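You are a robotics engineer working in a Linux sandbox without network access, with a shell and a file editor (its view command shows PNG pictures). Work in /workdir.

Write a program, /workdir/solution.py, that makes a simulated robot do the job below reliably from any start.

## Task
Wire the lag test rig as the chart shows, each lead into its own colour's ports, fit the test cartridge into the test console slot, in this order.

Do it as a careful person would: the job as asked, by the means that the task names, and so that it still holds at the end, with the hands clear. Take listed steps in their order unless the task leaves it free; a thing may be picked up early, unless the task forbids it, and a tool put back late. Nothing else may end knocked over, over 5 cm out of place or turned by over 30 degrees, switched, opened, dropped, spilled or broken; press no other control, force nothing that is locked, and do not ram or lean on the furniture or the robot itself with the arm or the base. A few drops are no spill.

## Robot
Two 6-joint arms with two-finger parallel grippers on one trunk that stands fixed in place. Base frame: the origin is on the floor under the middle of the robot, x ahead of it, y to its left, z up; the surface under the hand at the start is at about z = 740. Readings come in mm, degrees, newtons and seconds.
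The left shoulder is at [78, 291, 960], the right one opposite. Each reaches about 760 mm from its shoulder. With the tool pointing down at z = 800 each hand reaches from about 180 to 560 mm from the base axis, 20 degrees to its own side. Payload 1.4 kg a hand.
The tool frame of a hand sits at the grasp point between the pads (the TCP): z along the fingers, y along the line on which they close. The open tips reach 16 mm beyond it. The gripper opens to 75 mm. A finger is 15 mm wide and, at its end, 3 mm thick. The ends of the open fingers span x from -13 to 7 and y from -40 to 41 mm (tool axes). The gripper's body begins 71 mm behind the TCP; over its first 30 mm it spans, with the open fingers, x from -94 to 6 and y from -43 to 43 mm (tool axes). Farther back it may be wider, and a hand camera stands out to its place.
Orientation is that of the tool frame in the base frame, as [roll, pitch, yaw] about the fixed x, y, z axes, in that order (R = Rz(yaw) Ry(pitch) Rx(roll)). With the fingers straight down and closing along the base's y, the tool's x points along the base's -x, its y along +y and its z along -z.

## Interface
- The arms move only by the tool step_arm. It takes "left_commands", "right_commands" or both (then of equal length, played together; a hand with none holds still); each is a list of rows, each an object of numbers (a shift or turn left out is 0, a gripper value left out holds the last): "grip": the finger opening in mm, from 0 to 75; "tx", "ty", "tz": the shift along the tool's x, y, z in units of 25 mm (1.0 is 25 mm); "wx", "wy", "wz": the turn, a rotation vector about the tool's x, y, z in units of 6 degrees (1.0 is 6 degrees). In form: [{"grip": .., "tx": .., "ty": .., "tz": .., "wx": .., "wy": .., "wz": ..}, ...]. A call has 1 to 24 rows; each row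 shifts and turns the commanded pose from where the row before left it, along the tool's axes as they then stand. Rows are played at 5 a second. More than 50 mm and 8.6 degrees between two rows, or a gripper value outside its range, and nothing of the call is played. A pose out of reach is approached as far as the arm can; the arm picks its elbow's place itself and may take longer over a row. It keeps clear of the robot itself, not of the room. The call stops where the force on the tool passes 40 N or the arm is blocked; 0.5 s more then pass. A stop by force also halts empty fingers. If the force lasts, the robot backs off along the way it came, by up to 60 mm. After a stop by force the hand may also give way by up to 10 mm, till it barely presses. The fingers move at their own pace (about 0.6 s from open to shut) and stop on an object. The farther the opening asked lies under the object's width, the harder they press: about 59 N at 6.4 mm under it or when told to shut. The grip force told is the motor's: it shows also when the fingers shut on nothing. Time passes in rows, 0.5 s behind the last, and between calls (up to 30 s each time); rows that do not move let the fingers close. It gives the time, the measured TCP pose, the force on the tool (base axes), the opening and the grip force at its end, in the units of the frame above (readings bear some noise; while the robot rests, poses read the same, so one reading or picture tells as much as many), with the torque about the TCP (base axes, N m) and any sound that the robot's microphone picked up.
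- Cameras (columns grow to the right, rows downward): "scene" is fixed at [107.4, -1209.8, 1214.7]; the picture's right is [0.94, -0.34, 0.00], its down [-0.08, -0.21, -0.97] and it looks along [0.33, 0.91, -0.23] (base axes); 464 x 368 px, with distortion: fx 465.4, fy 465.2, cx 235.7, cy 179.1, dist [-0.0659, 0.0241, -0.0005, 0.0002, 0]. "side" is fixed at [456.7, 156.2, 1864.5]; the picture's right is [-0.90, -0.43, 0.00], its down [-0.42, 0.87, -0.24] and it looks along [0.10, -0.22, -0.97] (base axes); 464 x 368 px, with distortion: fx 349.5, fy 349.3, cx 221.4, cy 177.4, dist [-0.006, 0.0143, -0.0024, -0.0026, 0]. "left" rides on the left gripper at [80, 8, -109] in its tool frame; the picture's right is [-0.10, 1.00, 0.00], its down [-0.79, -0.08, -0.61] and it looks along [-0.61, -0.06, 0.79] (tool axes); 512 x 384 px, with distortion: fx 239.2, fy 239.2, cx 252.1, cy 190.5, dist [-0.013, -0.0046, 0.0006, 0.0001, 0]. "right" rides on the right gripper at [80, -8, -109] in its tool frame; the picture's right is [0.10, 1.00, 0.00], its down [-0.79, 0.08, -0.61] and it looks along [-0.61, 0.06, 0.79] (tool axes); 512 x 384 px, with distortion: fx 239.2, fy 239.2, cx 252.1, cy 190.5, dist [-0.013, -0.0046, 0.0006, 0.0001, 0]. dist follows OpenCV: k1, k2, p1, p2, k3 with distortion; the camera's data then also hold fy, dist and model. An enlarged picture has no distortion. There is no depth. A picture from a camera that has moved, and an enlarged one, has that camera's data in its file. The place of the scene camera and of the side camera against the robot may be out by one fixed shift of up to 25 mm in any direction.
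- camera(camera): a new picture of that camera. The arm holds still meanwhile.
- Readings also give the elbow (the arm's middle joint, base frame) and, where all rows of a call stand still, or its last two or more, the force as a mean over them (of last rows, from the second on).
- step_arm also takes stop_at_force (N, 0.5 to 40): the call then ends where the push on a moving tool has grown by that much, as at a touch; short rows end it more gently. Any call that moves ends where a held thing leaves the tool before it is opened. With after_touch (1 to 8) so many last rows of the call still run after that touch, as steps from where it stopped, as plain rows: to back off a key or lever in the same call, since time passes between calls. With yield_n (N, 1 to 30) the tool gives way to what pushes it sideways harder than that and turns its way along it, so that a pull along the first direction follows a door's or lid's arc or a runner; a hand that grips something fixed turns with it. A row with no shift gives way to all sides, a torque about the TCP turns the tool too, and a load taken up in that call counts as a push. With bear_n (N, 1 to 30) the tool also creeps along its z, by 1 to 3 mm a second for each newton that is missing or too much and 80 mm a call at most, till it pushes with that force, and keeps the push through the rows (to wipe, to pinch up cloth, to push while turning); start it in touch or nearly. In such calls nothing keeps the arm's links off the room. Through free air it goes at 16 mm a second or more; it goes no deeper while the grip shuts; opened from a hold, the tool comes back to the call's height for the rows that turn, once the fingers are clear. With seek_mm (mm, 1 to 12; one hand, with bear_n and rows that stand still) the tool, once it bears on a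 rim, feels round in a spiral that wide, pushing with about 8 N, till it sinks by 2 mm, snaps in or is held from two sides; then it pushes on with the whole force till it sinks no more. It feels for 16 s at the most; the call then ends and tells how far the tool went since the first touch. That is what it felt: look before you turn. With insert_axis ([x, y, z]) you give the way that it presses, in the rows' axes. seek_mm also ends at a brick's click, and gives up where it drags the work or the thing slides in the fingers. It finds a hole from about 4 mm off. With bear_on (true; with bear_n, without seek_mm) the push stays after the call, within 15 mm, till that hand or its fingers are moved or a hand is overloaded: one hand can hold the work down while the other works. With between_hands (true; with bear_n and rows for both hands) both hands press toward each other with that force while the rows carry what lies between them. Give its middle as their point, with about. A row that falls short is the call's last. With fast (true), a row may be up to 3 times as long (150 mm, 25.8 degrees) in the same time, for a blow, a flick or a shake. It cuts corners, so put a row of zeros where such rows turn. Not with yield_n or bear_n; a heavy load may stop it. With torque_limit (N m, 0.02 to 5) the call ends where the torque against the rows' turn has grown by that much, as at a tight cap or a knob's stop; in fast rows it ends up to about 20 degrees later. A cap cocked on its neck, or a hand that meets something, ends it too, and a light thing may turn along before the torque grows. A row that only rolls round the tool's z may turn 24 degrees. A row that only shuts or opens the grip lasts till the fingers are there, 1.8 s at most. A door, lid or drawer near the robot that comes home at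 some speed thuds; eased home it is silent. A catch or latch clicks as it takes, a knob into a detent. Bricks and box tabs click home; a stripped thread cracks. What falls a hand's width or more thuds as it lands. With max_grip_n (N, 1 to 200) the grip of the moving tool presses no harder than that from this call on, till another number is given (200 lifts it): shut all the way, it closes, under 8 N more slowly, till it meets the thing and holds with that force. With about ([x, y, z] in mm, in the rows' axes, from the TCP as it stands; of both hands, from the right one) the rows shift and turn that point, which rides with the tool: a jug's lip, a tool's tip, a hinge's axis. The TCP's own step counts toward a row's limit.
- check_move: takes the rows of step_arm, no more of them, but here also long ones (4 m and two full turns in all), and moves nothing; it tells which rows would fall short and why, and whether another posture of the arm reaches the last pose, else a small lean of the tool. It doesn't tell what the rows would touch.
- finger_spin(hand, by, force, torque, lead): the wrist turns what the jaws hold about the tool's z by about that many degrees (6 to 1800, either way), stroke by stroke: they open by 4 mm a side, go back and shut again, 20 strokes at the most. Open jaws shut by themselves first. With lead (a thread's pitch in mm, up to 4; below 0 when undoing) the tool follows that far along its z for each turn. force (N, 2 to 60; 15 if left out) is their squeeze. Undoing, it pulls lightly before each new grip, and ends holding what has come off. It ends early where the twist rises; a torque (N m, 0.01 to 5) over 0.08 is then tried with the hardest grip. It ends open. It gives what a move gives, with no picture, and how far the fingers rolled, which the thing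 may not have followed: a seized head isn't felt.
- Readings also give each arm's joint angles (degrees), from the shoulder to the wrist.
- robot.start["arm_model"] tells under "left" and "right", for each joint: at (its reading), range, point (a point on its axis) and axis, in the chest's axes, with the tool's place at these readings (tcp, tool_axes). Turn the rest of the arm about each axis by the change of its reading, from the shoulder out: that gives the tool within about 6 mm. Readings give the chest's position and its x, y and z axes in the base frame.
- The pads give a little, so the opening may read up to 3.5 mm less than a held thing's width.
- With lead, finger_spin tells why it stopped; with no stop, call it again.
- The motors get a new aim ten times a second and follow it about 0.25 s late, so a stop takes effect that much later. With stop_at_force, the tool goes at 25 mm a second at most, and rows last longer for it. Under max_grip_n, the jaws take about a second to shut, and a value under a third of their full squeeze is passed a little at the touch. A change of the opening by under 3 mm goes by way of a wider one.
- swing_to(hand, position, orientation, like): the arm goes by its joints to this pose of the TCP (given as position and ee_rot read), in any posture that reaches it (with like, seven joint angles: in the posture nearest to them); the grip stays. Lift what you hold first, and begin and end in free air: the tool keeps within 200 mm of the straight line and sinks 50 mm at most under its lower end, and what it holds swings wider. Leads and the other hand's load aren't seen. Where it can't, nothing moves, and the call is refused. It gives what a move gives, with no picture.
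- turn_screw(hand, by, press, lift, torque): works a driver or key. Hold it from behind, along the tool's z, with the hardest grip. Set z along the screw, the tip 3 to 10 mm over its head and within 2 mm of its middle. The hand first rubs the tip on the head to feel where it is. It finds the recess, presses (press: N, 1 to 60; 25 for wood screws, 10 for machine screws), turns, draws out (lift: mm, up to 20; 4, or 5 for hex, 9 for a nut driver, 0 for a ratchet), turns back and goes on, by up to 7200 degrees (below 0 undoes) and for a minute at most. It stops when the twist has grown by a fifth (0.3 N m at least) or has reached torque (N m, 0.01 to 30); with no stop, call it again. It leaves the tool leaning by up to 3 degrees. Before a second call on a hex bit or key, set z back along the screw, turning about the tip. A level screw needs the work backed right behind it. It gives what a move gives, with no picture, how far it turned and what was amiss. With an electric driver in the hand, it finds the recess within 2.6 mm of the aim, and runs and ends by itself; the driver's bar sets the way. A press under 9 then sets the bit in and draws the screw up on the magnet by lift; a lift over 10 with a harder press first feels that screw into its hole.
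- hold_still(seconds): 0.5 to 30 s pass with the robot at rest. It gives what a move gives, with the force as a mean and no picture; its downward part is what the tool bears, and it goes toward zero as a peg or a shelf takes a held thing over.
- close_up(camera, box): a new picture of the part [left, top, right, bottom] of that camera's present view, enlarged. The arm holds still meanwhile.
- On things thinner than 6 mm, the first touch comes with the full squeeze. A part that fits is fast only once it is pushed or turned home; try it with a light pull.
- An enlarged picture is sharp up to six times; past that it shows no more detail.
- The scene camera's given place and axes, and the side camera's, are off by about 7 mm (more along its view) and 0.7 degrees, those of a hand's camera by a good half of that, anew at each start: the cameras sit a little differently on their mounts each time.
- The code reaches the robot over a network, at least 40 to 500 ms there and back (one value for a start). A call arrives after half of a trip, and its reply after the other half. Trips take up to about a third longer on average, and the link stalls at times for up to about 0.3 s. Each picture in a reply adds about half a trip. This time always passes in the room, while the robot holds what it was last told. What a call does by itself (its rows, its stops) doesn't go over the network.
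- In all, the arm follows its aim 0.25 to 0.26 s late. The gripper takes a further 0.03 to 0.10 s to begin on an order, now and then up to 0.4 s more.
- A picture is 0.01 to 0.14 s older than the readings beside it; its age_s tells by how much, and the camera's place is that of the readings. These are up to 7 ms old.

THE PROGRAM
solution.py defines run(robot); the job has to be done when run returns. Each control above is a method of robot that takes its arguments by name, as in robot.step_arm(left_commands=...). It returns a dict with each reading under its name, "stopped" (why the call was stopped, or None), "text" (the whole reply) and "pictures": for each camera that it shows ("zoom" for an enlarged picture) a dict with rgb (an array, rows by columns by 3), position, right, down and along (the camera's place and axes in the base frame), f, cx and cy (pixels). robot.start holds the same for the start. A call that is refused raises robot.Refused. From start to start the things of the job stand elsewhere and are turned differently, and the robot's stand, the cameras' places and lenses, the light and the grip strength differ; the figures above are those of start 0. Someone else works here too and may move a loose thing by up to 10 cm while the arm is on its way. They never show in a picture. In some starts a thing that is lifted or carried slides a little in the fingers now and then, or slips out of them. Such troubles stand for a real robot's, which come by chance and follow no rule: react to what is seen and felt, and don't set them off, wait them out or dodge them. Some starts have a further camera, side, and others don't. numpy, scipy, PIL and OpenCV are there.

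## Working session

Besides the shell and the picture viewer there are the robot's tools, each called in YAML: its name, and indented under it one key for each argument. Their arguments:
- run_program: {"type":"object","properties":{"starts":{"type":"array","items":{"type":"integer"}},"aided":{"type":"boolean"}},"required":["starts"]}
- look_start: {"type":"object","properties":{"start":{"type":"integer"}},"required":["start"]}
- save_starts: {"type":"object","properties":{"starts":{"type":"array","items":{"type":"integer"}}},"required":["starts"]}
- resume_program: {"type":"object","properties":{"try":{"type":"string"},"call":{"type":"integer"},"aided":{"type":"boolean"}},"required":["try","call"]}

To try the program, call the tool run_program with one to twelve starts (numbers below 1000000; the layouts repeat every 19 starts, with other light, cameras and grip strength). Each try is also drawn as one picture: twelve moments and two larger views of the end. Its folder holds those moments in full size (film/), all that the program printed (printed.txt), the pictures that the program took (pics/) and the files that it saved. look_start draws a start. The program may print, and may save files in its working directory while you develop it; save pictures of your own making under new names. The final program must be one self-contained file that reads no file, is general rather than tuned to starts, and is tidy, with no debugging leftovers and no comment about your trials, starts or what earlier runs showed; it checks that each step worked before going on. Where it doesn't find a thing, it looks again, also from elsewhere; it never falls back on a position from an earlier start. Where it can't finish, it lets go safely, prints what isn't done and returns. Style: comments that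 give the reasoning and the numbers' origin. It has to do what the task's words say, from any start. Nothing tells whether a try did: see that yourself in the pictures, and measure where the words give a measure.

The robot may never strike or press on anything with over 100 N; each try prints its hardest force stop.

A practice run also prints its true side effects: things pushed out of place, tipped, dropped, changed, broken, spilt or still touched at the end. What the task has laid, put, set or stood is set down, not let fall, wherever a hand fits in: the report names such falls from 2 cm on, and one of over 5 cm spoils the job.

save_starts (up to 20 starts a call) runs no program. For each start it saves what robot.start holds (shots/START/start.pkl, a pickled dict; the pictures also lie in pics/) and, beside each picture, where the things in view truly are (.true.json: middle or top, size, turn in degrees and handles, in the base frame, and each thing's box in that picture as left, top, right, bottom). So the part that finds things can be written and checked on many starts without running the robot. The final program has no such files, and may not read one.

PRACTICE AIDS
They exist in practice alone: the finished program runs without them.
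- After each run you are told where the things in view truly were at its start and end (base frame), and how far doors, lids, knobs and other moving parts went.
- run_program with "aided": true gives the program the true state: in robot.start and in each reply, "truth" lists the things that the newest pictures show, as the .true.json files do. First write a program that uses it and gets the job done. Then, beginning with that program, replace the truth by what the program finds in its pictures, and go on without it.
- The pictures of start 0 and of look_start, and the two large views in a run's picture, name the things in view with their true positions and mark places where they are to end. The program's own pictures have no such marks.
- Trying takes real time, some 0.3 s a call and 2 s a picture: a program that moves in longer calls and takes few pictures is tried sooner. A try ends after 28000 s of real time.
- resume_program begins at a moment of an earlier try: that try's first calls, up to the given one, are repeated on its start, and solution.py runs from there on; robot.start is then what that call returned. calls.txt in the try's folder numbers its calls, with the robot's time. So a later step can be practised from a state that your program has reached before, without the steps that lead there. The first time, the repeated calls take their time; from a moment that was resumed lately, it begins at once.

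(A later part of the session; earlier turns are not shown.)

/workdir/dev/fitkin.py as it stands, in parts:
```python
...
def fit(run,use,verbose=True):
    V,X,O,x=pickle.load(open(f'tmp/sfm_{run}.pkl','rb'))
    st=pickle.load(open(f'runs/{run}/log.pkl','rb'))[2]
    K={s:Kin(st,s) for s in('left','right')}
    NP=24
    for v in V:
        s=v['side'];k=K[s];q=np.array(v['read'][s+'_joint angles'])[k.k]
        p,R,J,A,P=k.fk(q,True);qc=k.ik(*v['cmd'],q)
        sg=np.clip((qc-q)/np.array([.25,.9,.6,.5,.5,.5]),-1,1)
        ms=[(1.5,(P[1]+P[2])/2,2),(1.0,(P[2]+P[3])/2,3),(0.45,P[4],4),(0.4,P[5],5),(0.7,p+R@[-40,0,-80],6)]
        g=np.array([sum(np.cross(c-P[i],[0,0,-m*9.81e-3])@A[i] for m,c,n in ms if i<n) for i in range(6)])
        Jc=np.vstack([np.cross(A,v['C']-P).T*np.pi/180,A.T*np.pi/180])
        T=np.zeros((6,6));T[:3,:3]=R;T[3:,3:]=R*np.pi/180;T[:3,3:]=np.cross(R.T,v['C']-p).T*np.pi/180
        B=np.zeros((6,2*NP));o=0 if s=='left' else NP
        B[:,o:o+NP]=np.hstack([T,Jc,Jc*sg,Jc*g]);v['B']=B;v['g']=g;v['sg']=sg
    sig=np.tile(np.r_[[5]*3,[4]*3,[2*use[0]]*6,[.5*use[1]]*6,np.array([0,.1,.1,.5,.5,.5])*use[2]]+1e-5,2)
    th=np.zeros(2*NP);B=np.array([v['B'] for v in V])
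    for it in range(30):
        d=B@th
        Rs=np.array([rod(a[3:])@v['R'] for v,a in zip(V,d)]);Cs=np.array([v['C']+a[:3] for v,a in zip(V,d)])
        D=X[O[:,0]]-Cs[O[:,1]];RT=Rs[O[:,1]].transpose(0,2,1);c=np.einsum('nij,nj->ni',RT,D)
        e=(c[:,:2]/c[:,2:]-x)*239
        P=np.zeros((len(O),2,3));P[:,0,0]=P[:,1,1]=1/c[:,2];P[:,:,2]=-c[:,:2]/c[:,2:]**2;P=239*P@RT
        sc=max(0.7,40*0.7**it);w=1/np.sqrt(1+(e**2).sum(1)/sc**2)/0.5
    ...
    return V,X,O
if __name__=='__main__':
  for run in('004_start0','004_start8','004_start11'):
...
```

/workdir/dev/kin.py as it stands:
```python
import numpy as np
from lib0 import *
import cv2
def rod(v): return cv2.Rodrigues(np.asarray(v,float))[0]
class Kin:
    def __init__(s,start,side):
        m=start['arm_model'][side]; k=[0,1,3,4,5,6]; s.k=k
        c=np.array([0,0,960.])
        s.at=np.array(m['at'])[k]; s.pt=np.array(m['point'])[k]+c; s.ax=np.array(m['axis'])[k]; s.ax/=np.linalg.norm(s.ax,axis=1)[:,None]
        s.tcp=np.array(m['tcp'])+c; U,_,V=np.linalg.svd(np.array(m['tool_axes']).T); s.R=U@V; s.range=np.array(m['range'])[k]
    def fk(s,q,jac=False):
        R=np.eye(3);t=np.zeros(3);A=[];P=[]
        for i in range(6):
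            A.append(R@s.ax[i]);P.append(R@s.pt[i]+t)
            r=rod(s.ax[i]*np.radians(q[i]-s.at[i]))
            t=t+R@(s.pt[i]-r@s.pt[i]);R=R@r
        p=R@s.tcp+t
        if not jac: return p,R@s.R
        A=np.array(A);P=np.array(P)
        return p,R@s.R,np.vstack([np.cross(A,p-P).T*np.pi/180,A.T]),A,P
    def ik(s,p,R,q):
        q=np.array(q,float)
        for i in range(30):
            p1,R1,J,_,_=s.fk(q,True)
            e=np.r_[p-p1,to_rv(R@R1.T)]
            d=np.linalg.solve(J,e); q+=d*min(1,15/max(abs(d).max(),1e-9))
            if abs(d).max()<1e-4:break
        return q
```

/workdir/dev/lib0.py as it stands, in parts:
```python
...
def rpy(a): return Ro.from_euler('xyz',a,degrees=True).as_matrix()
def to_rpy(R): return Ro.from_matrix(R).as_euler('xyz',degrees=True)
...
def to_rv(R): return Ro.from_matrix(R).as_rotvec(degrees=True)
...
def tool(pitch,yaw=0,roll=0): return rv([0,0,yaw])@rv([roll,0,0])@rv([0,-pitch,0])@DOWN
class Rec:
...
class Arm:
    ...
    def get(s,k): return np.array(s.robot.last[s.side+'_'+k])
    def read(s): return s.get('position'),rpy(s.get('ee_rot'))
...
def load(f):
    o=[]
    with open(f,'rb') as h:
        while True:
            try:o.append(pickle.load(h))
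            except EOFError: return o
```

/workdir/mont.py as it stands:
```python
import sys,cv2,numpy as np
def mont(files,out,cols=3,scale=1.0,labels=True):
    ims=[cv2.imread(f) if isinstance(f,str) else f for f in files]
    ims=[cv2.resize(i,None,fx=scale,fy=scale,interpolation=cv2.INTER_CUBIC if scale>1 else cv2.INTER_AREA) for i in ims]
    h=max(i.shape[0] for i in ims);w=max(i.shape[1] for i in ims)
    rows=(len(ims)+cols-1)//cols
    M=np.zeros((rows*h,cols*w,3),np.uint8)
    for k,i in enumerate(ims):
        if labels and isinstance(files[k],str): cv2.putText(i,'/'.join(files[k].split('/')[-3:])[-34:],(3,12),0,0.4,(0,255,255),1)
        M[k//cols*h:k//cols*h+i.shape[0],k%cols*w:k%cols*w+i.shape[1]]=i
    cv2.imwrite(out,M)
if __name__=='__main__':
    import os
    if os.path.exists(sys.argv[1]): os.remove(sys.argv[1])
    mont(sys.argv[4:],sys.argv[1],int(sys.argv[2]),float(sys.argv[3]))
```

run_program:
  starts: [0]
  aided: true

```text
start 0: the program ran to its end; ended at 28 s after 17 calls; force stops 0; side effects: none; picture: runs/005_start0/film.png
truly, at the start (base frame, mm): yellow lead middle [377.0, 153.0, 743.0]; yellow plug middle [491.0, 167.0, 746.0], turned -95.0 degrees; yellow plug middle [487.0, 121.0, 746.0], turned -95.0 degrees; white lead middle [371.0, 224.0, 743.0]; white plug middle [483.0, 251.0, 746.0], turned -88.0 degrees; white plug middle [484.0, 205.0, 746.0], turned -88.0 degrees; green lead middle [341.0, -64.0, 743.0]; green plug middle [452.0, -37.0, 746.0], turned -88.0 degrees; green plug middle [453.0, -83.0, 746.0], turned -88.0 degrees; blue lead middle [329.0, 40.0, 743.0]; blue plug middle [443.0, 50.0, 746.0], turned -96.0 degrees; blue plug middle [437.0, 5.0, 746.0], turned -96.0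 degrees; red lead middle [289.0, -178.0, 743.0]; red plug middle [397.0, -139.0, 746.0], turned -82.0 degrees; red plug middle [403.0, -185.0, 746.0], turned -82.0 degrees; black lead middle [360.0, -364.0, 743.0]
truly, at the end (base frame, mm): yellow lead middle [377.0, 153.0, 743.0]; yellow plug middle [491.0, 167.0, 746.0], turned -95.0 degrees; yellow plug middle [487.0, 121.0, 746.0], turned -95.0 degrees; white lead middle [371.0, 224.0, 743.0]; white plug middle [483.0, 251.0, 746.0], turned -88.0 degrees; white plug middle [484.0, 205.0, 746.0], turned -88.0 degrees; green lead middle [341.0, -64.0, 743.0]; green plug middle [452.0, -37.0, 746.0], turned -88.0 degrees; green plug middle [453.0, -83.0, 746.0], turned -88.0 degrees; blue lead middle [329.0, 40.0, 743.0]; blue plug middle [443.0, 50.0, 746.0], turned -96.0 degrees; blue plug middle [437.0, 5.0, 746.0], turned -96.0 degrees; red lead middle [289.0, -178.0, 743.0]; red plug middle [397.0, -139.0, 746.0], turned -82.0 degrees; red plug middle [403.0, -185.0, 746.0], turned -82.0 degrees; black lead middle [360.0, -364.0, 743.0]
 20.4 p [571.  244.8 884.2] e [-29.  -25.2  14.2] r [ 0.21 -1.9   0.64] F [-2.1 -1.4  0.7] gap 74.9 0.0
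 23.9 p [380.5 265.  901.9] e [-39.5 -25.    1.9] r [-0.2   1.65 -1.15] F [ 3.8 -2.3 -0.5] gap 74.9 0.0
 27.9 p [395.4 316.2 893.9] e [-34.6 -23.8  13.9] r [ 0.36 -0.45  0.39] F [-1.5 -1.   1.9] gap 74.9 0.0
```

```bash
cd /workdir; python3 mont.py tmp/a.png 3 1.2 runs/005*/pics/*zoom.png
```

```text
(no output)
```

View /workdir/tmp/a.png

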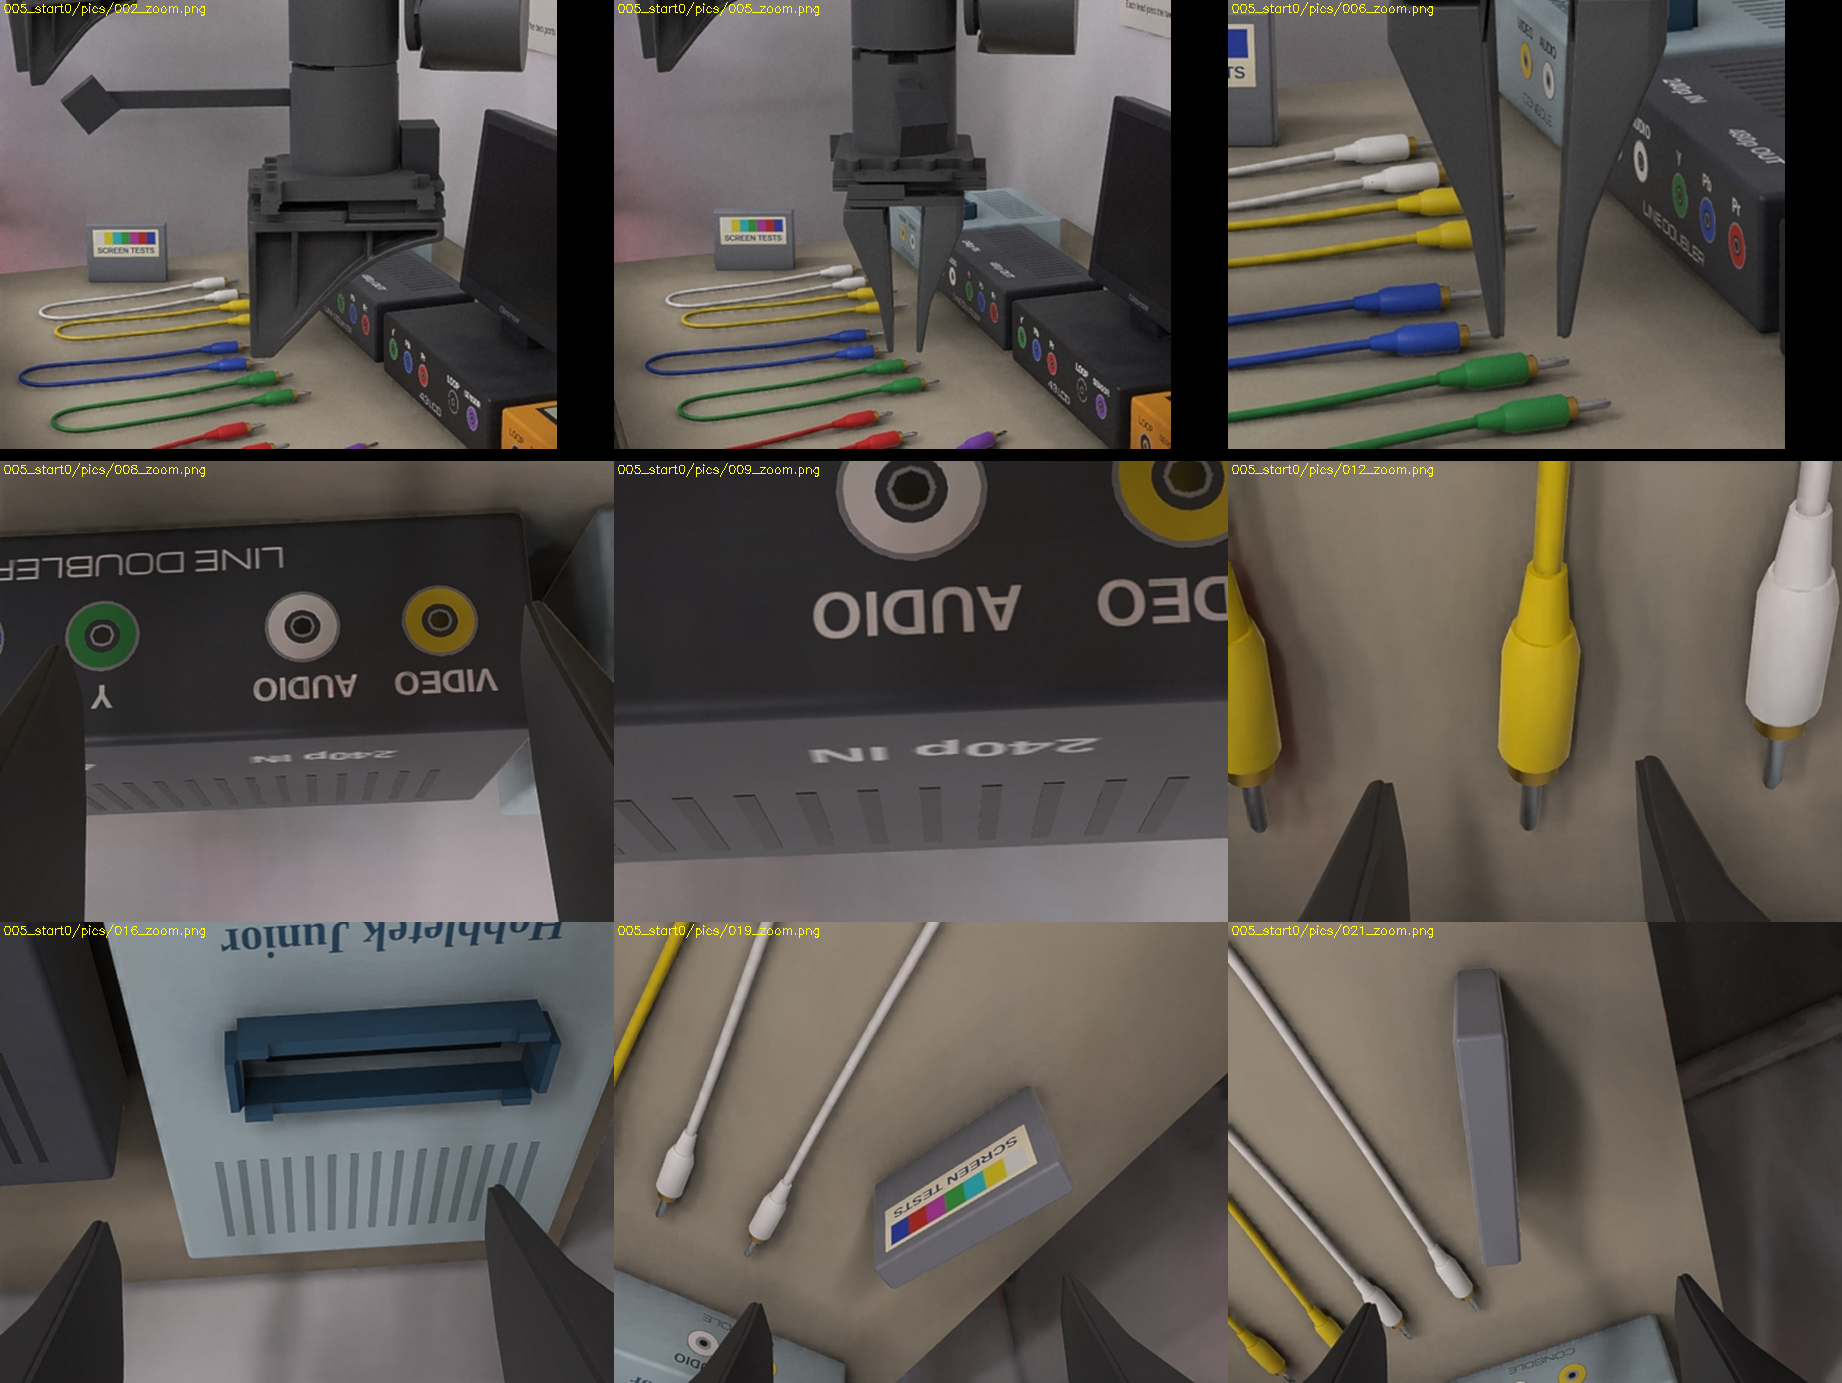

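```bash
cd /workdir; cat > tmp/t.py <<'E'
import sys; sys.path.insert(0,'dev')
from kin import *
L=load('runs/005_start0/log.pkl')
print(L[12][2]['text'][:420]); print({k:v for k,v in L[12][2].items() if not k.startswith(('left','right','text','truth'))})
out=[]
for run in('004_start0','004_start8','004_start11'):
    V,X,O=pickle.load(open(f'tmp/fit_{run}.pkl','rb'))
    m=(X[:,2]>752)&(X[:,2]<790)&(X[:,0]>520)&(X[:,0]<600)
    P=X[m]
    w=np.ones(len(P))
    for i in range(30):
        c=np.polyfit(P[:,1],P[:,0],1,w=w); w=1/np.sqrt(1+((P[:,0]-np.polyval(c,P[:,1]))/1)**2)
    print(c)
    y,z=np.meshgrid(np.arange(450,-400,-.5),np.arange(815,730,-.5));G=np.stack([np.polyval(c,y),y,z],-1)
    acc=[]
    for v in V:
        p=v['pic'];cc=(G-v['Cm'])@v['Rm'];K=np.array([[p['f'],0,p['cx']],[0,p['fy'],p['cy']],[0,0,1]])
        uv=cv2.projectPoints(cc.reshape(-1,3),np.zeros(3),np.zeros(3),K,p['dist'])[0].reshape(*y.shape,2).astype(np.float32)
        im=cv2.remap(p['rgb'],uv,None,cv2.INTER_LINEAR).astype(np.float32)
        im[(abs(cc[...,0]/cc[...,2])>1)|(abs(cc[...,1]/cc[...,2])>.7)|(cc[...,2]>300)]=np.nan;acc.append(im)
    out.append(np.nan_to_num(np.nanmedian(acc,0)).astype(np.uint8)[...,::-1])
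cv2.imwrite('tmp/a.png',np.vstack(out))
E
python3 tmp/t.py 2>&1 | grep -v Warn
```

```text
  out.append(np.nan_to_num(np.nanmedian(acc,0)).astype(np.uint8)[...,::-1])
t: 20.4
left_position: [571.0, 244.8, 884.2]
left_ee_rot: [179.8, 11.9, -179.4]
left_wrist_force: [-2.1, -1.4, 0.7]
left_wrist_torque: [0.04, -0.09, 0.07]
left_finger_gap: 74.9
left_grip_force: 0.0
left_joint angles: [6.1, 69.6, 0.0, 16.5, 82.1, 91.6, 6.6]
left_elbow: [326.1, 271.8, 1051.8]
left hand out of reach, approached as far as the arm can: row 7 (row 7: joint 4 at its end (1 is at the shoulder); short by 19.0
{'stopped': None, 't': 20.4, 'chest position': [0.1, -0.1, 960.1], 'chest axes': [[1.0, 0.0, 0.0], [0.0, 1.0, 0.0], [0.0, 0.0, 1.0]], 'pictures': {}}
[  0.01 562.7 ]
[  0.03 561.4 ]
[ -0.   556.19]
```

View /workdir/tmp/a.png

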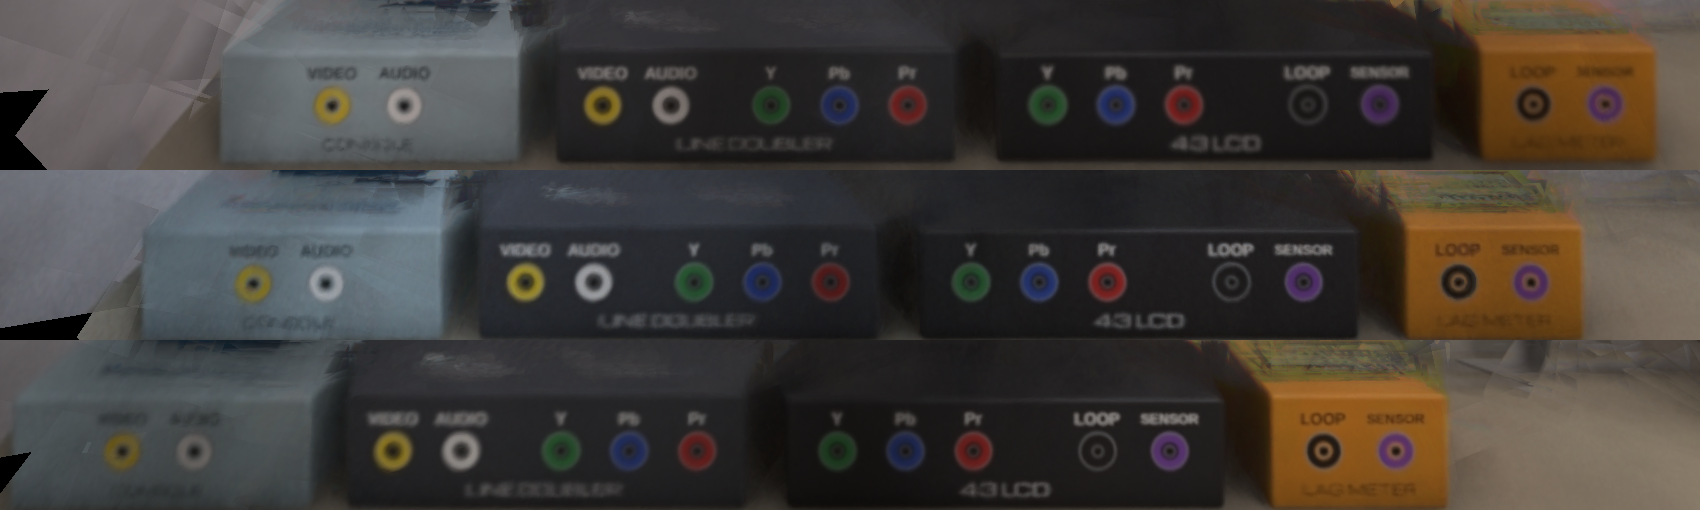

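```bash
cd /workdir
cat > solution.py <<'E'
import sys; sys.path.insert(0,'/workdir/dev')
from lib0 import *
def run(robot):
    robot=Rec(robot); a=Arm(robot,'left')
    def sync(p,R):
        robot.swing_to(hand='left',position=list(map(float,p)),orientation=list(map(float,to_rpy(R)))); a.p=np.array(p,float);a.R=R
    def go(tag,*x,**k):
        r=a.go(*x,**k); out.append((tag,a.p.copy(),a.R.copy(),r))
    out=[]
    sync([350,150,950],tool(20))
    go('free',[500,85,800],tool(30),grip=0,still=2)
    for z in (770,760,750,745,740,735,730,725,720,730,740,750,760,790): go('z',[500,85,z],step=5)
    for x in (530,545,555,565,575,585,595,605,615,600,585,570,555,530):
        go('x',[x,95,780],tool(35),step=5)
        if np.linalg.norm(a.get('wrist_force'))>30: break
    go('free',[500,85,800],tool(30))
    go('stop',[500,85,720],step=5,stop_at_force=8)
    a.p,a.R=a.read()
    go('after',still=3)
    go('after',a.p+[0,0,40],still=3)
    go('after',a.p+[0,0,-20],still=3)
    sync([480,85,820],tool(30))
    rng=np.random.default_rng(0)
    for i in range(30):
        sc=[1,3,8][i%3]
        go('rand',np.array([480,85,820])+rng.normal(0,sc,3),tool(30+rng.normal(0,sc/2),rng.normal(0,sc/2),rng.normal(0,sc/2)))
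        if i%5==0: go('still',still=3)
    pickle.dump(out,open('out.pkl','wb'))
E
cat > tmp/t.py <<'E'
import sys,glob; sys.path.insert(0,'dev')
from kin import *
d=sorted(glob.glob('runs/*'))[-1]
st=load(d+'/log.pkl')[0][2];K=Kin(st,'left');qp=None
for tag,p,R,r in pickle.load(open(d+'/out.pkl','rb'))[:52]:
    q=np.array(r['left_joint angles'])[K.k];qc=K.ik(p,R,q)
    if tag in('rand','still'): print(tag,(qc-qp).round(1),'lag',(qc-q).round(1))
    else: print(tag,p.round(),r['left_position'],r['left_ee_rot'][1],'lag',(qc-q).round(1),r['left_wrist_force'],r['stopped'] or '')
    qp=qc
E
```

```text
(no output)
```

run_program:
  starts: [0]
  aided: true

```text
start 0: the program ran to its end; ended at 85 s after 67 calls; force stops 0; side effects: none; picture: runs/006_start0/film.png
truly, at the start (base frame, mm): yellow lead middle [377.0, 153.0, 743.0]; yellow plug middle [491.0, 167.0, 746.0], turned -95.0 degrees; yellow plug middle [487.0, 121.0, 746.0], turned -95.0 degrees; white lead middle [371.0, 224.0, 743.0]; white plug middle [483.0, 251.0, 746.0], turned -88.0 degrees; white plug middle [484.0, 205.0, 746.0], turned -88.0 degrees; green lead middle [341.0, -64.0, 743.0]; green plug middle [452.0, -37.0, 746.0], turned -88.0 degrees; green plug middle [453.0, -83.0, 746.0], turned -88.0 degrees; blue lead middle [329.0, 40.0, 743.0]; blue plug middle [443.0, 50.0, 746.0], turned -96.0 degrees; blue plug middle [437.0, 5.0, 746.0], turned -96.0 degrees; red lead middle [289.0, -178.0, 743.0]; red plug middle [397.0, -139.0, 746.0], turned -82.0 degrees; red plug middle [403.0, -185.0, 746.0], turned -82.0 degrees; black lead middle [360.0, -364.0, 743.0]
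truly, at the end (base frame, mm): yellow lead middle [377.0, 153.0, 743.0]; yellow plug middle [491.0, 167.0, 746.0], turned -95.0 degrees; yellow plug middle [487.0, 121.0, 746.0], turned -95.0 degrees; white lead middle [371.0, 224.0, 743.0]; white plug middle [483.0, 251.0, 746.0], turned -88.0 degrees; white plug middle [484.0, 205.0, 746.0], turned -88.0 degrees; green lead middle [341.0, -64.0, 743.0]; green plug middle [452.0, -37.0, 746.0], turned -88.0 degrees; green plug middle [453.0, -83.0, 746.0], turned -88.0 degrees; blue lead middle [329.0, 40.0, 743.0]; blue plug middle [443.0, 50.0, 746.0], turned -96.0 degrees; blue plug middle [437.0, 5.0, 746.0], turned -96.0 degrees; red lead middle [289.0, -178.0, 743.0]; red plug middle [397.0, -139.0, 746.0], turned -82.0 degrees; red plug middle [403.0, -185.0, 746.0], turned -82.0 degrees; black lead middle [360.0, -364.0, 743.0]
STOPPED stopped in row 16 (left hand): the force on the tool changed by as much as was asked; the commanded pose now lies on the row's line, as far along as the tool got
```

```bash
cd /workdir; python3 tmp/t.py
```

```text
free [500.  85. 800.] [491.8, 86.2, 805.5] 28.6 lag [-0.   1.4 -0.7 -1.9  0.7 -0.8] [-6.8, 4.2, 0.5] 
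z [500.  85. 770.] [502.5, 81.6, 784.2] 30.3 lag [ 0.1  1.5  0.7 -1.6  0.7 -0.6] [0.1, -0.3, 3.1] 
z [500.  85. 760.] [502.7, 81.8, 772.8] 30.3 lag [ 0.1  1.4  0.6 -1.4  0.7 -0.6] [0.0, -1.3, 4.0] 
z [500.  85. 750.] [502.7, 80.9, 761.8] 30.2 lag [ 0.1  1.1  0.9 -1.4  0.7 -0.6] [0.7, 0.4, 3.2] 
z [500.  85. 745.] [503.8, 80.4, 758.2] 30.4 lag [-0.   1.3  1.  -1.5  0.6 -0.6] [-0.1, 0.0, 3.3] 
z [500.  85. 740.] [503.7, 80.0, 752.5] 30.3 lag [-0.   1.2  0.9 -1.4  0.6 -0.6] [0.2, -0.9, 4.1] 
z [500.  85. 735.] [503.5, 79.6, 752.1] 30.4 lag [-0.1  1.8  1.  -2.1  0.6 -0.6] [-0.2, -0.6, 5.3] 
z [500.  85. 730.] [503.4, 79.8, 751.7] 30.4 lag [-0.   2.5  1.  -2.8  0.6 -0.6] [-2.0, 0.8, 8.5] 
z [500.  85. 725.] [503.5, 79.9, 751.5] 30.4 lag [-0.   3.3  1.  -3.4  0.6 -0.5] [-3.5, 0.2, 10.4] 
z [500.  85. 720.] [503.7, 80.1, 751.2] 30.4 lag [-0.   3.9  1.  -4.2  0.5 -0.4] [-4.7, 2.9, 13.4] 
z [500.  85. 730.] [504.0, 80.7, 751.7] 30.5 lag [-0.   2.5  1.  -2.7  0.4 -0.3] [-1.4, -0.2, 10.3] 
z [500.  85. 740.] [504.2, 80.9, 752.2] 30.6 lag [-0.   1.2  0.8 -1.2  0.4 -0.3] [1.1, -2.4, 6.2] 
z [500.  85. 750.] [504.1, 80.6, 752.6] 30.6 lag [-0.  -0.2  0.7  0.3  0.4 -0.3] [4.5, -2.3, 2.2] 
z [500.  85. 760.] [504.2, 80.8, 753.1] 30.6 lag [-0.  -1.4  0.4  1.7  0.4 -0.3] [5.7, -3.8, -3.4] 
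z [500.  85. 790.] [494.9, 86.1, 773.8] 28.7 lag [-0.  -1.8 -0.7  1.2  0.4 -0.3] [0.3, -0.1, -3.9] 
x [530.  95. 780.] [521.0, 91.7, 781.1] 33.8 lag [-0.5  0.9 -1.  -1.   0.9 -0.7] [-3.5, 0.8, 1.4] 
x [545.  95. 780.] [544.1, 89.9, 788.8] 36.0 lag [-0.4  1.6 -1.3  1.   0.3 -0.8] [-8.8, 3.3, 1.8] 
x [555.  95. 780.] [547.7, 89.0, 789.0] 34.8 lag [-0.8  1.8 -1.1 -0.9  0.  -0.8] [-11.9, 3.4, 3.1] 
x [565.  95. 780.] [548.4, 89.0, 788.0] 32.8 lag [-1.3  2.2 -1.1 -3.4  0.2 -0.6] [-15.5, 4.1, 5.7] 
x [575.  95. 780.] [548.6, 89.1, 788.7] 30.9 lag [-1.6  2.8 -1.4 -5.7  0.3 -0.7] [-18.3, 4.6, 7.8] 
x [585.  95. 780.] [548.8, 89.4, 789.6] 28.7 lag [-1.9  3.1 -1.2 -8.5  0.6 -0.7] [-21.6, 5.3, 10.6] 
x [595.  95. 780.] [549.0, 89.8, 790.2] 26.7 lag [ -2.1   3.7  -1.8 -10.6   1.   -0.6] [-23.8, 5.6, 11.4] 
x [605.  95. 780.] [549.1, 89.9, 791.1] 24.4 lag [ -2.3   4.   -1.6 -13.3   1.5  -0.7] [-25.4, 5.5, 12.3] 
x [615.  95. 780.] [549.6, 90.1, 791.9] 22.4 lag [ -2.5   4.4  -2.  -15.4   1.9  -0.7] [-28.0, 6.1, 13.5] 
free [500.  85. 800.] [496.9, 90.1, 790.9] 28.2 lag [ 0.6 -1.1  0.2 -0.7  1.   1.3] [7.1, -3.4, -0.8] 
stop [500.  85. 720.] [505.7, 84.4, 752.9] 30.7 lag [ 0.4  4.2  0.6 -3.8  0.6  0.7] [-0.9, -0.2, 2.3] stopped in row 16 (left hand): the force on the tool changed by as much as was asked; the commanded pose now lies on the row's line, as far along as the tool got
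after [506.  84. 753.] [505.6, 84.4, 753.0] 30.7 lag [-0.  -0.1 -0.1  0.1  0.  -0. ] [0.6, -0.3, 0.4] 
after [506.  84. 793.] [498.7, 88.3, 775.4] 29.3 lag [ 0.1 -1.5 -1.4  1.3  0.  -0. ] [-1.1, 1.2, -3.4] 
after [506.  84. 773.] [503.0, 85.4, 776.4] 30.4 lag [-0.   0.8 -0.5 -0.7  0.  -0. ] [-3.3, 3.2, 2.9] 
rand [ 1.7 -9.   3.3  7.1  1.3  1.7] lag [ 0.5 -0.7  0.5  0.7  0.8  0.5]
still [-0.  0. -0.  0. -0. -0.] lag [ 0.5 -0.7  0.5  0.6  0.7  0.5]
rand [-1.   1.6 -2.6  2.4 -1.7 -1.1] lag [-0.2  0.8 -1.3  1.1 -0.5 -0.5]
rand [ 1.3 -2.4  5.9 -3.1 -1.5  0.7] lag [ 0.6 -1.4  0.6 -1.3 -0.9  0.1]
rand [-0.3  0.4 -2.3 -0.6  3.4  0.1] lag [ 0.3 -1.  -1.6 -0.8  1.3  0.3]
rand [-0.4  1.8 -3.3  3.3 -1.1 -0.3] lag [-0.1  0.7 -1.7  2.2 -0.1 -0. ]
rand [ 2.1 -3.   5.8 -4.8  4.1  2.1] lag [ 0.4 -1.9  0.1 -1.3  1.6  1. ]
still [ 0.  0. -0.  0.  0.  0.] lag [ 0.4 -1.7  0.  -0.4  1.1  0.8]
rand [-1.3  1.1 -2.8  2.  -2.4 -2. ] lag [-0.5 -0.7 -1.7  1.5 -0.8 -0.9]
rand [ 0.1  2.4 -4.8  5.2  2.4  2.2] lag [-0.3  1.6 -1.   2.6  1.1  1. ]
rand [-2.6  3.1 -7.   6.6 -4.1 -3.4] lag [-0.3  1.7 -1.9  2.8 -1.2 -1.2]
rand [  2.   -5.8  12.3 -12.1   0.4   1.3] lag [ 0.3 -2.6  0.9 -2.7 -0.3  0.4]
rand [ 0.3  0.6 -2.7  3.4  0.1  1.6] lag [ 0.5 -1.3 -1.4  1.3 -0.2  0.9]
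still [ 0.  0. -0.  0.  0.  0.] lag [ 0.5 -1.3 -1.3  1.  -0.2  0.8]
rand [ -2.9   7.8 -15.4  15.7  -2.2  -2.4] lag [-0.3  1.6 -1.6  3.5 -0.8 -0.9]
rand [  2.6  -7.2  15.3 -16.1   2.4   1. ] lag [ 0.4 -2.3  0.8 -3.1  1.1  0.2]
rand [-1.5 -1.2  2.5 -2.2 -2.5 -0.7] lag [-0.6 -1.8  0.6 -1.2 -0.9 -0.4]
rand [ 4.6 -2.7  5.5 -5.1 10.  -3.4] lag [ 0.2 -1.6  0.6 -1.5  1.9 -1.2]
rand [-3.1  3.6 -6.9  6.3 -7.1  4.3] lag [-0.2  1.6 -0.8  1.6 -1.3  1.1]
still [-0.  0. -0. -0. -0. -0.] lag [-0.2  1.3 -0.8  0.6 -0.5  0.7]
rand [ 0.4  2.3 -3.6  3.6  0.4  1. ] lag [ 0.2  1.5 -1.5  1.7 -0.2  1. ]
rand [ 0.4  1.3 -5.7  6.9 -1.7 -2.7] lag [ 0.3  1.6 -1.2  2.5 -0.8 -1.1]
rand [ -0.6  -4.1  10.5 -11.6   1.2   1.8] lag [-0.1 -2.2  0.1 -2.2  0.6  0.7]
```

```bash
cd /workdir
cat > tmp/t.py <<'E'
import sys; sys.path.insert(0,'dev')
src=open('dev/fitkin.py').read().split("if __name__")[0]
src=src.replace("q=np.array(v['read'][s+'_joint angles'])[k.k]","q=np.array(v['read'][s+'_joint angles'])[k.k]")
src=src.replace("        Jc=np.vstack","        tau=np.radians(qc-q)*[80,80,80,10,10,10]-g*GS; sg=np.tanh(tau/T0); g=tau\n        Jc=np.vstack")
src=src.replace("np.array([0,.1,.1,.5,.5,.5])","np.array([.05,.1,.1,.5,.5,.5])")
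exec(src)
for T0,GS in((0.05,1),(0.2,1),(0.2,0.6),(0.5,1)):
    print(T0,GS)
    for run in('004_start0','004_start8','004_start11'): fit(run,(1,1,1),(T0,GS)==(0.2,1))
E
python3 tmp/t.py; cat > tmp/t2.py <<'E'
import sys; sys.path.insert(0,'dev')
from kin import *
L=load('runs/002_start0/log.pkl') if 0 else load('runs/005_start0/log.pkl')
for n,k,r,t in L:
    if n=='close_up' and k['camera']=='left': p=r['pictures']['zoom'];print(k['box'],p['position'],list(p['along']),list(p['right']),p['f'],p['cx'],p['cy'],p['rgb'].shape)
V,X,O,x=pickle.load(open('tmp/sfm_004_start0.pkl','rb'));st=L[0][2]
K=Kin(st,'left');E=[];E2=[]
for v in V[:22]:
    p,R=K.fk(np.array(v['read']['left_joint angles'])[K.k]);E.append(np.r_[R.T@(v['C']-p),to_rv(R.T@v['R'])])
    p2,R2=np.array(v['read']['left_position']),rpy(v['read']['left_ee_rot']);E2.append(np.r_[p2-p,to_rv(R2@R.T),R2.T@(v['C']-p2),to_rv(R2.T@v['R'])])
print(np.mean(E,0),np.std(E,0));print(np.mean(E2,0),np.std(E2,0))
E
python3 tmp/t2.py | sed 's/np.float64//g'
```

```text
0.05 1
004_start0 (1, 1, 1) med 0.363
004_start8 (1, 1, 1) med 0.425
004_start11 (1, 1, 1) med 0.358
0.2 1
004_start0 (1, 1, 1) med 0.36
[[-5.19 -1.58  2.18 -0.19 -0.4  -2.16  1.08 -2.63 -1.7   0.08  0.07 -1.08]
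 [ 1.22  0.11  0.02 -2.59  2.4   0.74  0.11  0.21  0.67 -1.32  1.23 -0.59]
 [-0.13 -0.01 -0.   -0.72 -0.21 -0.2  -0.12 -0.01 -0.04  0.41 -0.28  0.03]
 [-0.07 -0.03 -0.02 -0.18 -0.03  0.18 -0.06 -0.03 -0.01 -0.11  0.46 -0.44]]
004_start8 (1, 1, 1) med 0.428
[[-5.18 -1.67  4.35  0.22 -0.15 -0.77 -3.26 -3.62  4.    0.01 -0.29 -1.7 ]
 [ 1.26  0.09  0.13 -2.08 -0.95  0.4  -2.12  0.42  0.32  1.19 -1.15 -0.87]
 [ 0.04 -0.01 -0.01  0.55 -0.22  0.07 -0.18 -0.03 -0.02  0.06 -0.24 -0.12]
 [-0.39 -0.03 -0.02 -0.2  -0.11 -1.03 -0.05 -0.04 -0.   -0.25 -0.02  0.02]]
004_start11 (1, 1, 1) med 0.357
[[ 3.62  0.87 -1.24  0.2   0.54  0.51 -3.78  3.26 -0.32  0.01 -0.52  1.27]
 [ 0.08  0.1   0.2  -0.27  0.35 -0.23  0.02  0.32  0.44 -0.86  0.18  0.72]
 [-0.13 -0.01 -0.01 -0.4  -0.15  0.01 -0.19 -0.02 -0.03  0.   -0.2   0.06]
 [-0.08 -0.04 -0.02 -0.3  -0.38 -0.9  -0.04 -0.04 -0.02 -0.11 -0.2  -0.62]]
0.2 0.6
004_start0 (1, 1, 1) med 0.358
004_start8 (1, 1, 1) med 0.435
004_start11 (1, 1, 1) med 0.358
0.5 1
004_start0 (1, 1, 1) med 0.365
004_start8 (1, 1, 1) med 0.425
004_start11 (1, 1, 1) med 0.368
[170, 111, 341, 239] [360.7 133.1 850.5] [(0.9536), (-0.0708), (-0.2925)] [(0.0856), (0.9956), (0.0381)] 713.3 245.7 238.5 (384, 512, 3)
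[213, 153, 298, 217] [360.7 133.1 850.5] [(0.9536), (-0.0707), (-0.2926)] [(0.0855), (0.9956), (0.0381)] 1434.7 235.6 225.2 (384, 512, 3)
[192, 92, 320, 188] [371.4 172.6 887.3] [(0.7512), (-0.0521), (-0.658)] [(0.0863), (0.9961), (0.0196)] 952.6 240.3 393.8 (384, 512, 3)
[153, 63, 358, 216] [471.9 251.4 978.6] [(0.7722), (-0.0507), (-0.6334)] [(0.0841), (0.9962), (0.0226)] 592.6 247.5 319.7 (384, 512, 3)
[128, 4, 384, 196] [302.1 210.2 998.6] [(0.5924), (0.414), (-0.6911)] [(-0.5492), (0.8352), (0.0297)] 470.1 248.1 373.1 (384, 512, 3)
[128, 4, 384, 196] [305.3 356.  987.6] [(0.6803), (-0.297), (-0.6701)] [(0.4226), (0.9059), (0.0276)] 470.1 248.1 373.1 (384, 512, 3)
[  79.79    7.9  -109.59  -28.52  -31.34   91.75] [0.2  0.22 0.21 0.04 0.06 0.06]
[   0.09   -0.16    0.05    0.     -0.01   -0.01   79.88    8.04 -109.58  -28.52  -31.33   91.74] [0.19 0.33 0.27 0.06 0.05 0.06 0.16 0.23 0.14 0.04 0.03 0.04]
```

```bash
cd /workdir; cat > tmp/t.py <<'E'
import sys; sys.path.insert(0,'dev')
from kin import *
import matplotlib
E
python3 tmp/t.py; cat > tmp/t.py <<'E'
import sys; sys.path.insert(0,'dev')
from kin import *
out=[];H=np.zeros((200,720));
for s in range(19):
    d=pickle.load(open(f'shots/{s}/start.pkl','rb'));ims=[]
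    for side,ys in(('left',(520,-40)),('right',(-40,-520))):
        p=d['pictures'][side];R=np.array([p['right'],p['down'],p['along']]).T
        y,x=np.meshgrid(np.arange(*ys,-1.7),np.arange(600,200,-1.7));G=np.stack([x,y,0*x+746],-1)
        cc=(G-p['position'])@R;K=np.array([[p['f'],0,p['cx']],[0,p['fy'],p['cy']],[0,0,1]])
        uv=cv2.projectPoints(cc.reshape(-1,3),np.zeros(3),np.zeros(3),K,p['dist'])[0].reshape(*y.shape,2).astype(np.float32)
        im=cv2.remap(p['rgb'],uv,None,cv2.INTER_LINEAR);ims.append(im)
        m=(x>280)&(x<480)&(abs(y)<350)&(im.min(2)>0);bg=np.median(im[m],0)
        print(bg.astype(int),(bg/bg[1]).round(2)[::2],end=' ')
        hsv=cv2.cvtColor((im/bg*[.54,.5,.43]).astype(np.float32),cv2.COLOR_RGB2HSV)[m]
        H+=np.histogram2d(hsv[:,1],hsv[:,0],[200,720],[[0,1],[0,360]])[0]
    if s%2: print()
    im=np.hstack(ims)[...,::-1].copy();cv2.putText(im,str(s),(3,15),0,.6,(0,255,255));out.append(im)
h=np.clip(np.log1p(H)*50,0,255).astype(np.uint8);h[:,::60]=90;h[::40]=90
out.append(cv2.resize(np.dstack([h]*3),out[0].shape[1::-1],interpolation=cv2.INTER_AREA))
from mont import mont
mont(out,'tmp/a.png',3,1)
E
PYTHONPATH=. python3 tmp/t.py
```

```text
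Traceback (most recent call last):
  File "/workdir/tmp/t.py", line 3, in <module>
    import matplotlib
ModuleNotFoundError: No module named 'matplotlib'
Traceback (most recent call last):
  File "/workdir/tmp/t.py", line 2, in <module>
    from kin import *
  File "/workdir/dev/kin.py", line 3, in <module>
    import cv2
ModuleNotFoundError: No module named 'cv2'
```

View /workdir/tmp/a.png

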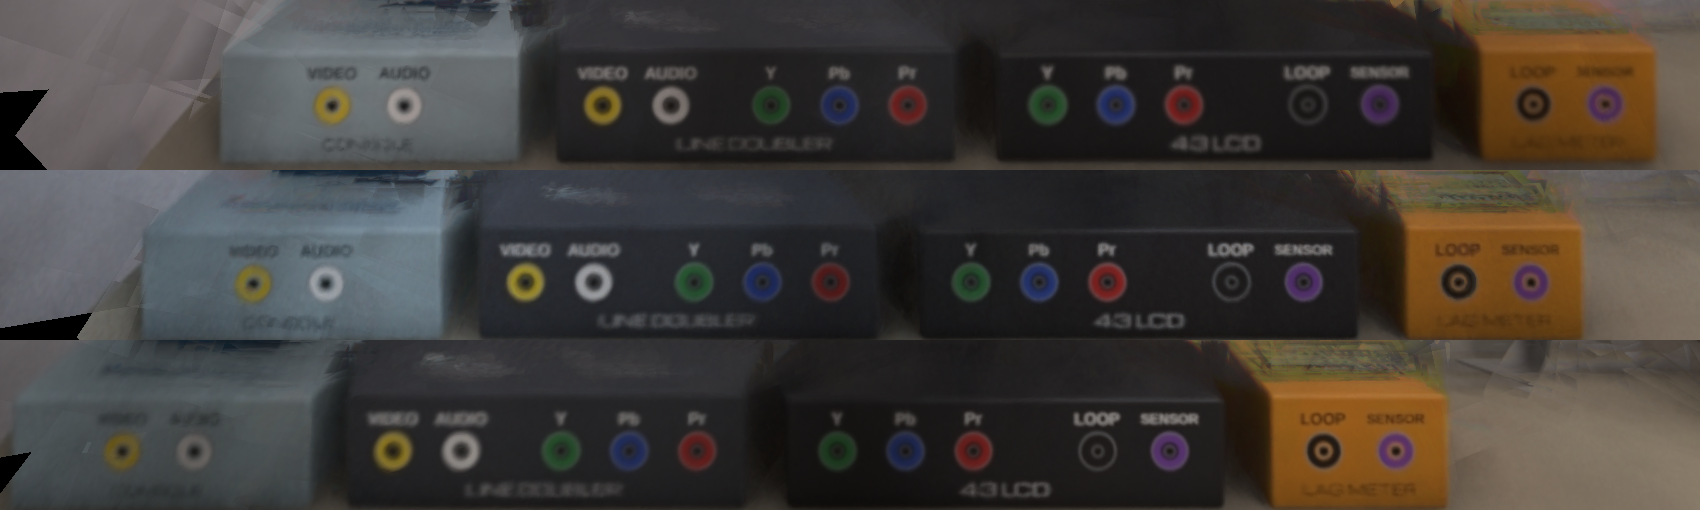

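```bash
cd /workdir; rm tmp/a.png; cp mont.py dev/; python3 tmp/t.py
```

```text
[124 112  99] [1.11 0.88] [114 102  90] [1.12 0.88] [138 132 115] [1.05 0.87] [160 151 134] [1.06 0.89] 
[129 121 106] [1.07 0.88] [119 108  93] [1.1  0.86] [142 140 123] [1.01 0.88] [113 107  95] [1.06 0.89] 
[138 136 123] [1.01 0.9 ] [152 148 135] [1.03 0.91] [122 115 101] [1.06 0.88] [143 135 119] [1.06 0.88] 
[136 118  96] [1.15 0.81] [136 136 121] [1.   0.89] [104 101  94] [1.03 0.93] [129 124 117] [1.04 0.94] 
[135 134 124] [1.01 0.93] [108  98  88] [1.1 0.9] [158 152 133] [1.04 0.88] [160 147 131] [1.09 0.89] 
[110 106  92] [1.04 0.87] [104  94  81] [1.11 0.86] [113 106  94] [1.07 0.89] [123 110  95] [1.12 0.86] 
[131 118 101] [1.11 0.86] [98 87 77] [1.13 0.89] [150 144 135] [1.04 0.94] [134 124 116] [1.08 0.94] 
[117 115 104] [1.02 0.9 ] [111 106  95] [1.05 0.9 ] [135 134 119] [1.01 0.89] [135 128 113] [1.05 0.88] 
[126 119 105] [1.06 0.88] [147 134 117] [1.1  0.87] [141 131 105] [1.08 0.8 ] [106  99  87] [1.07 0.88] 
[132 123 102] [1.07 0.83] [142 132 116] [1.08 0.88] 
```

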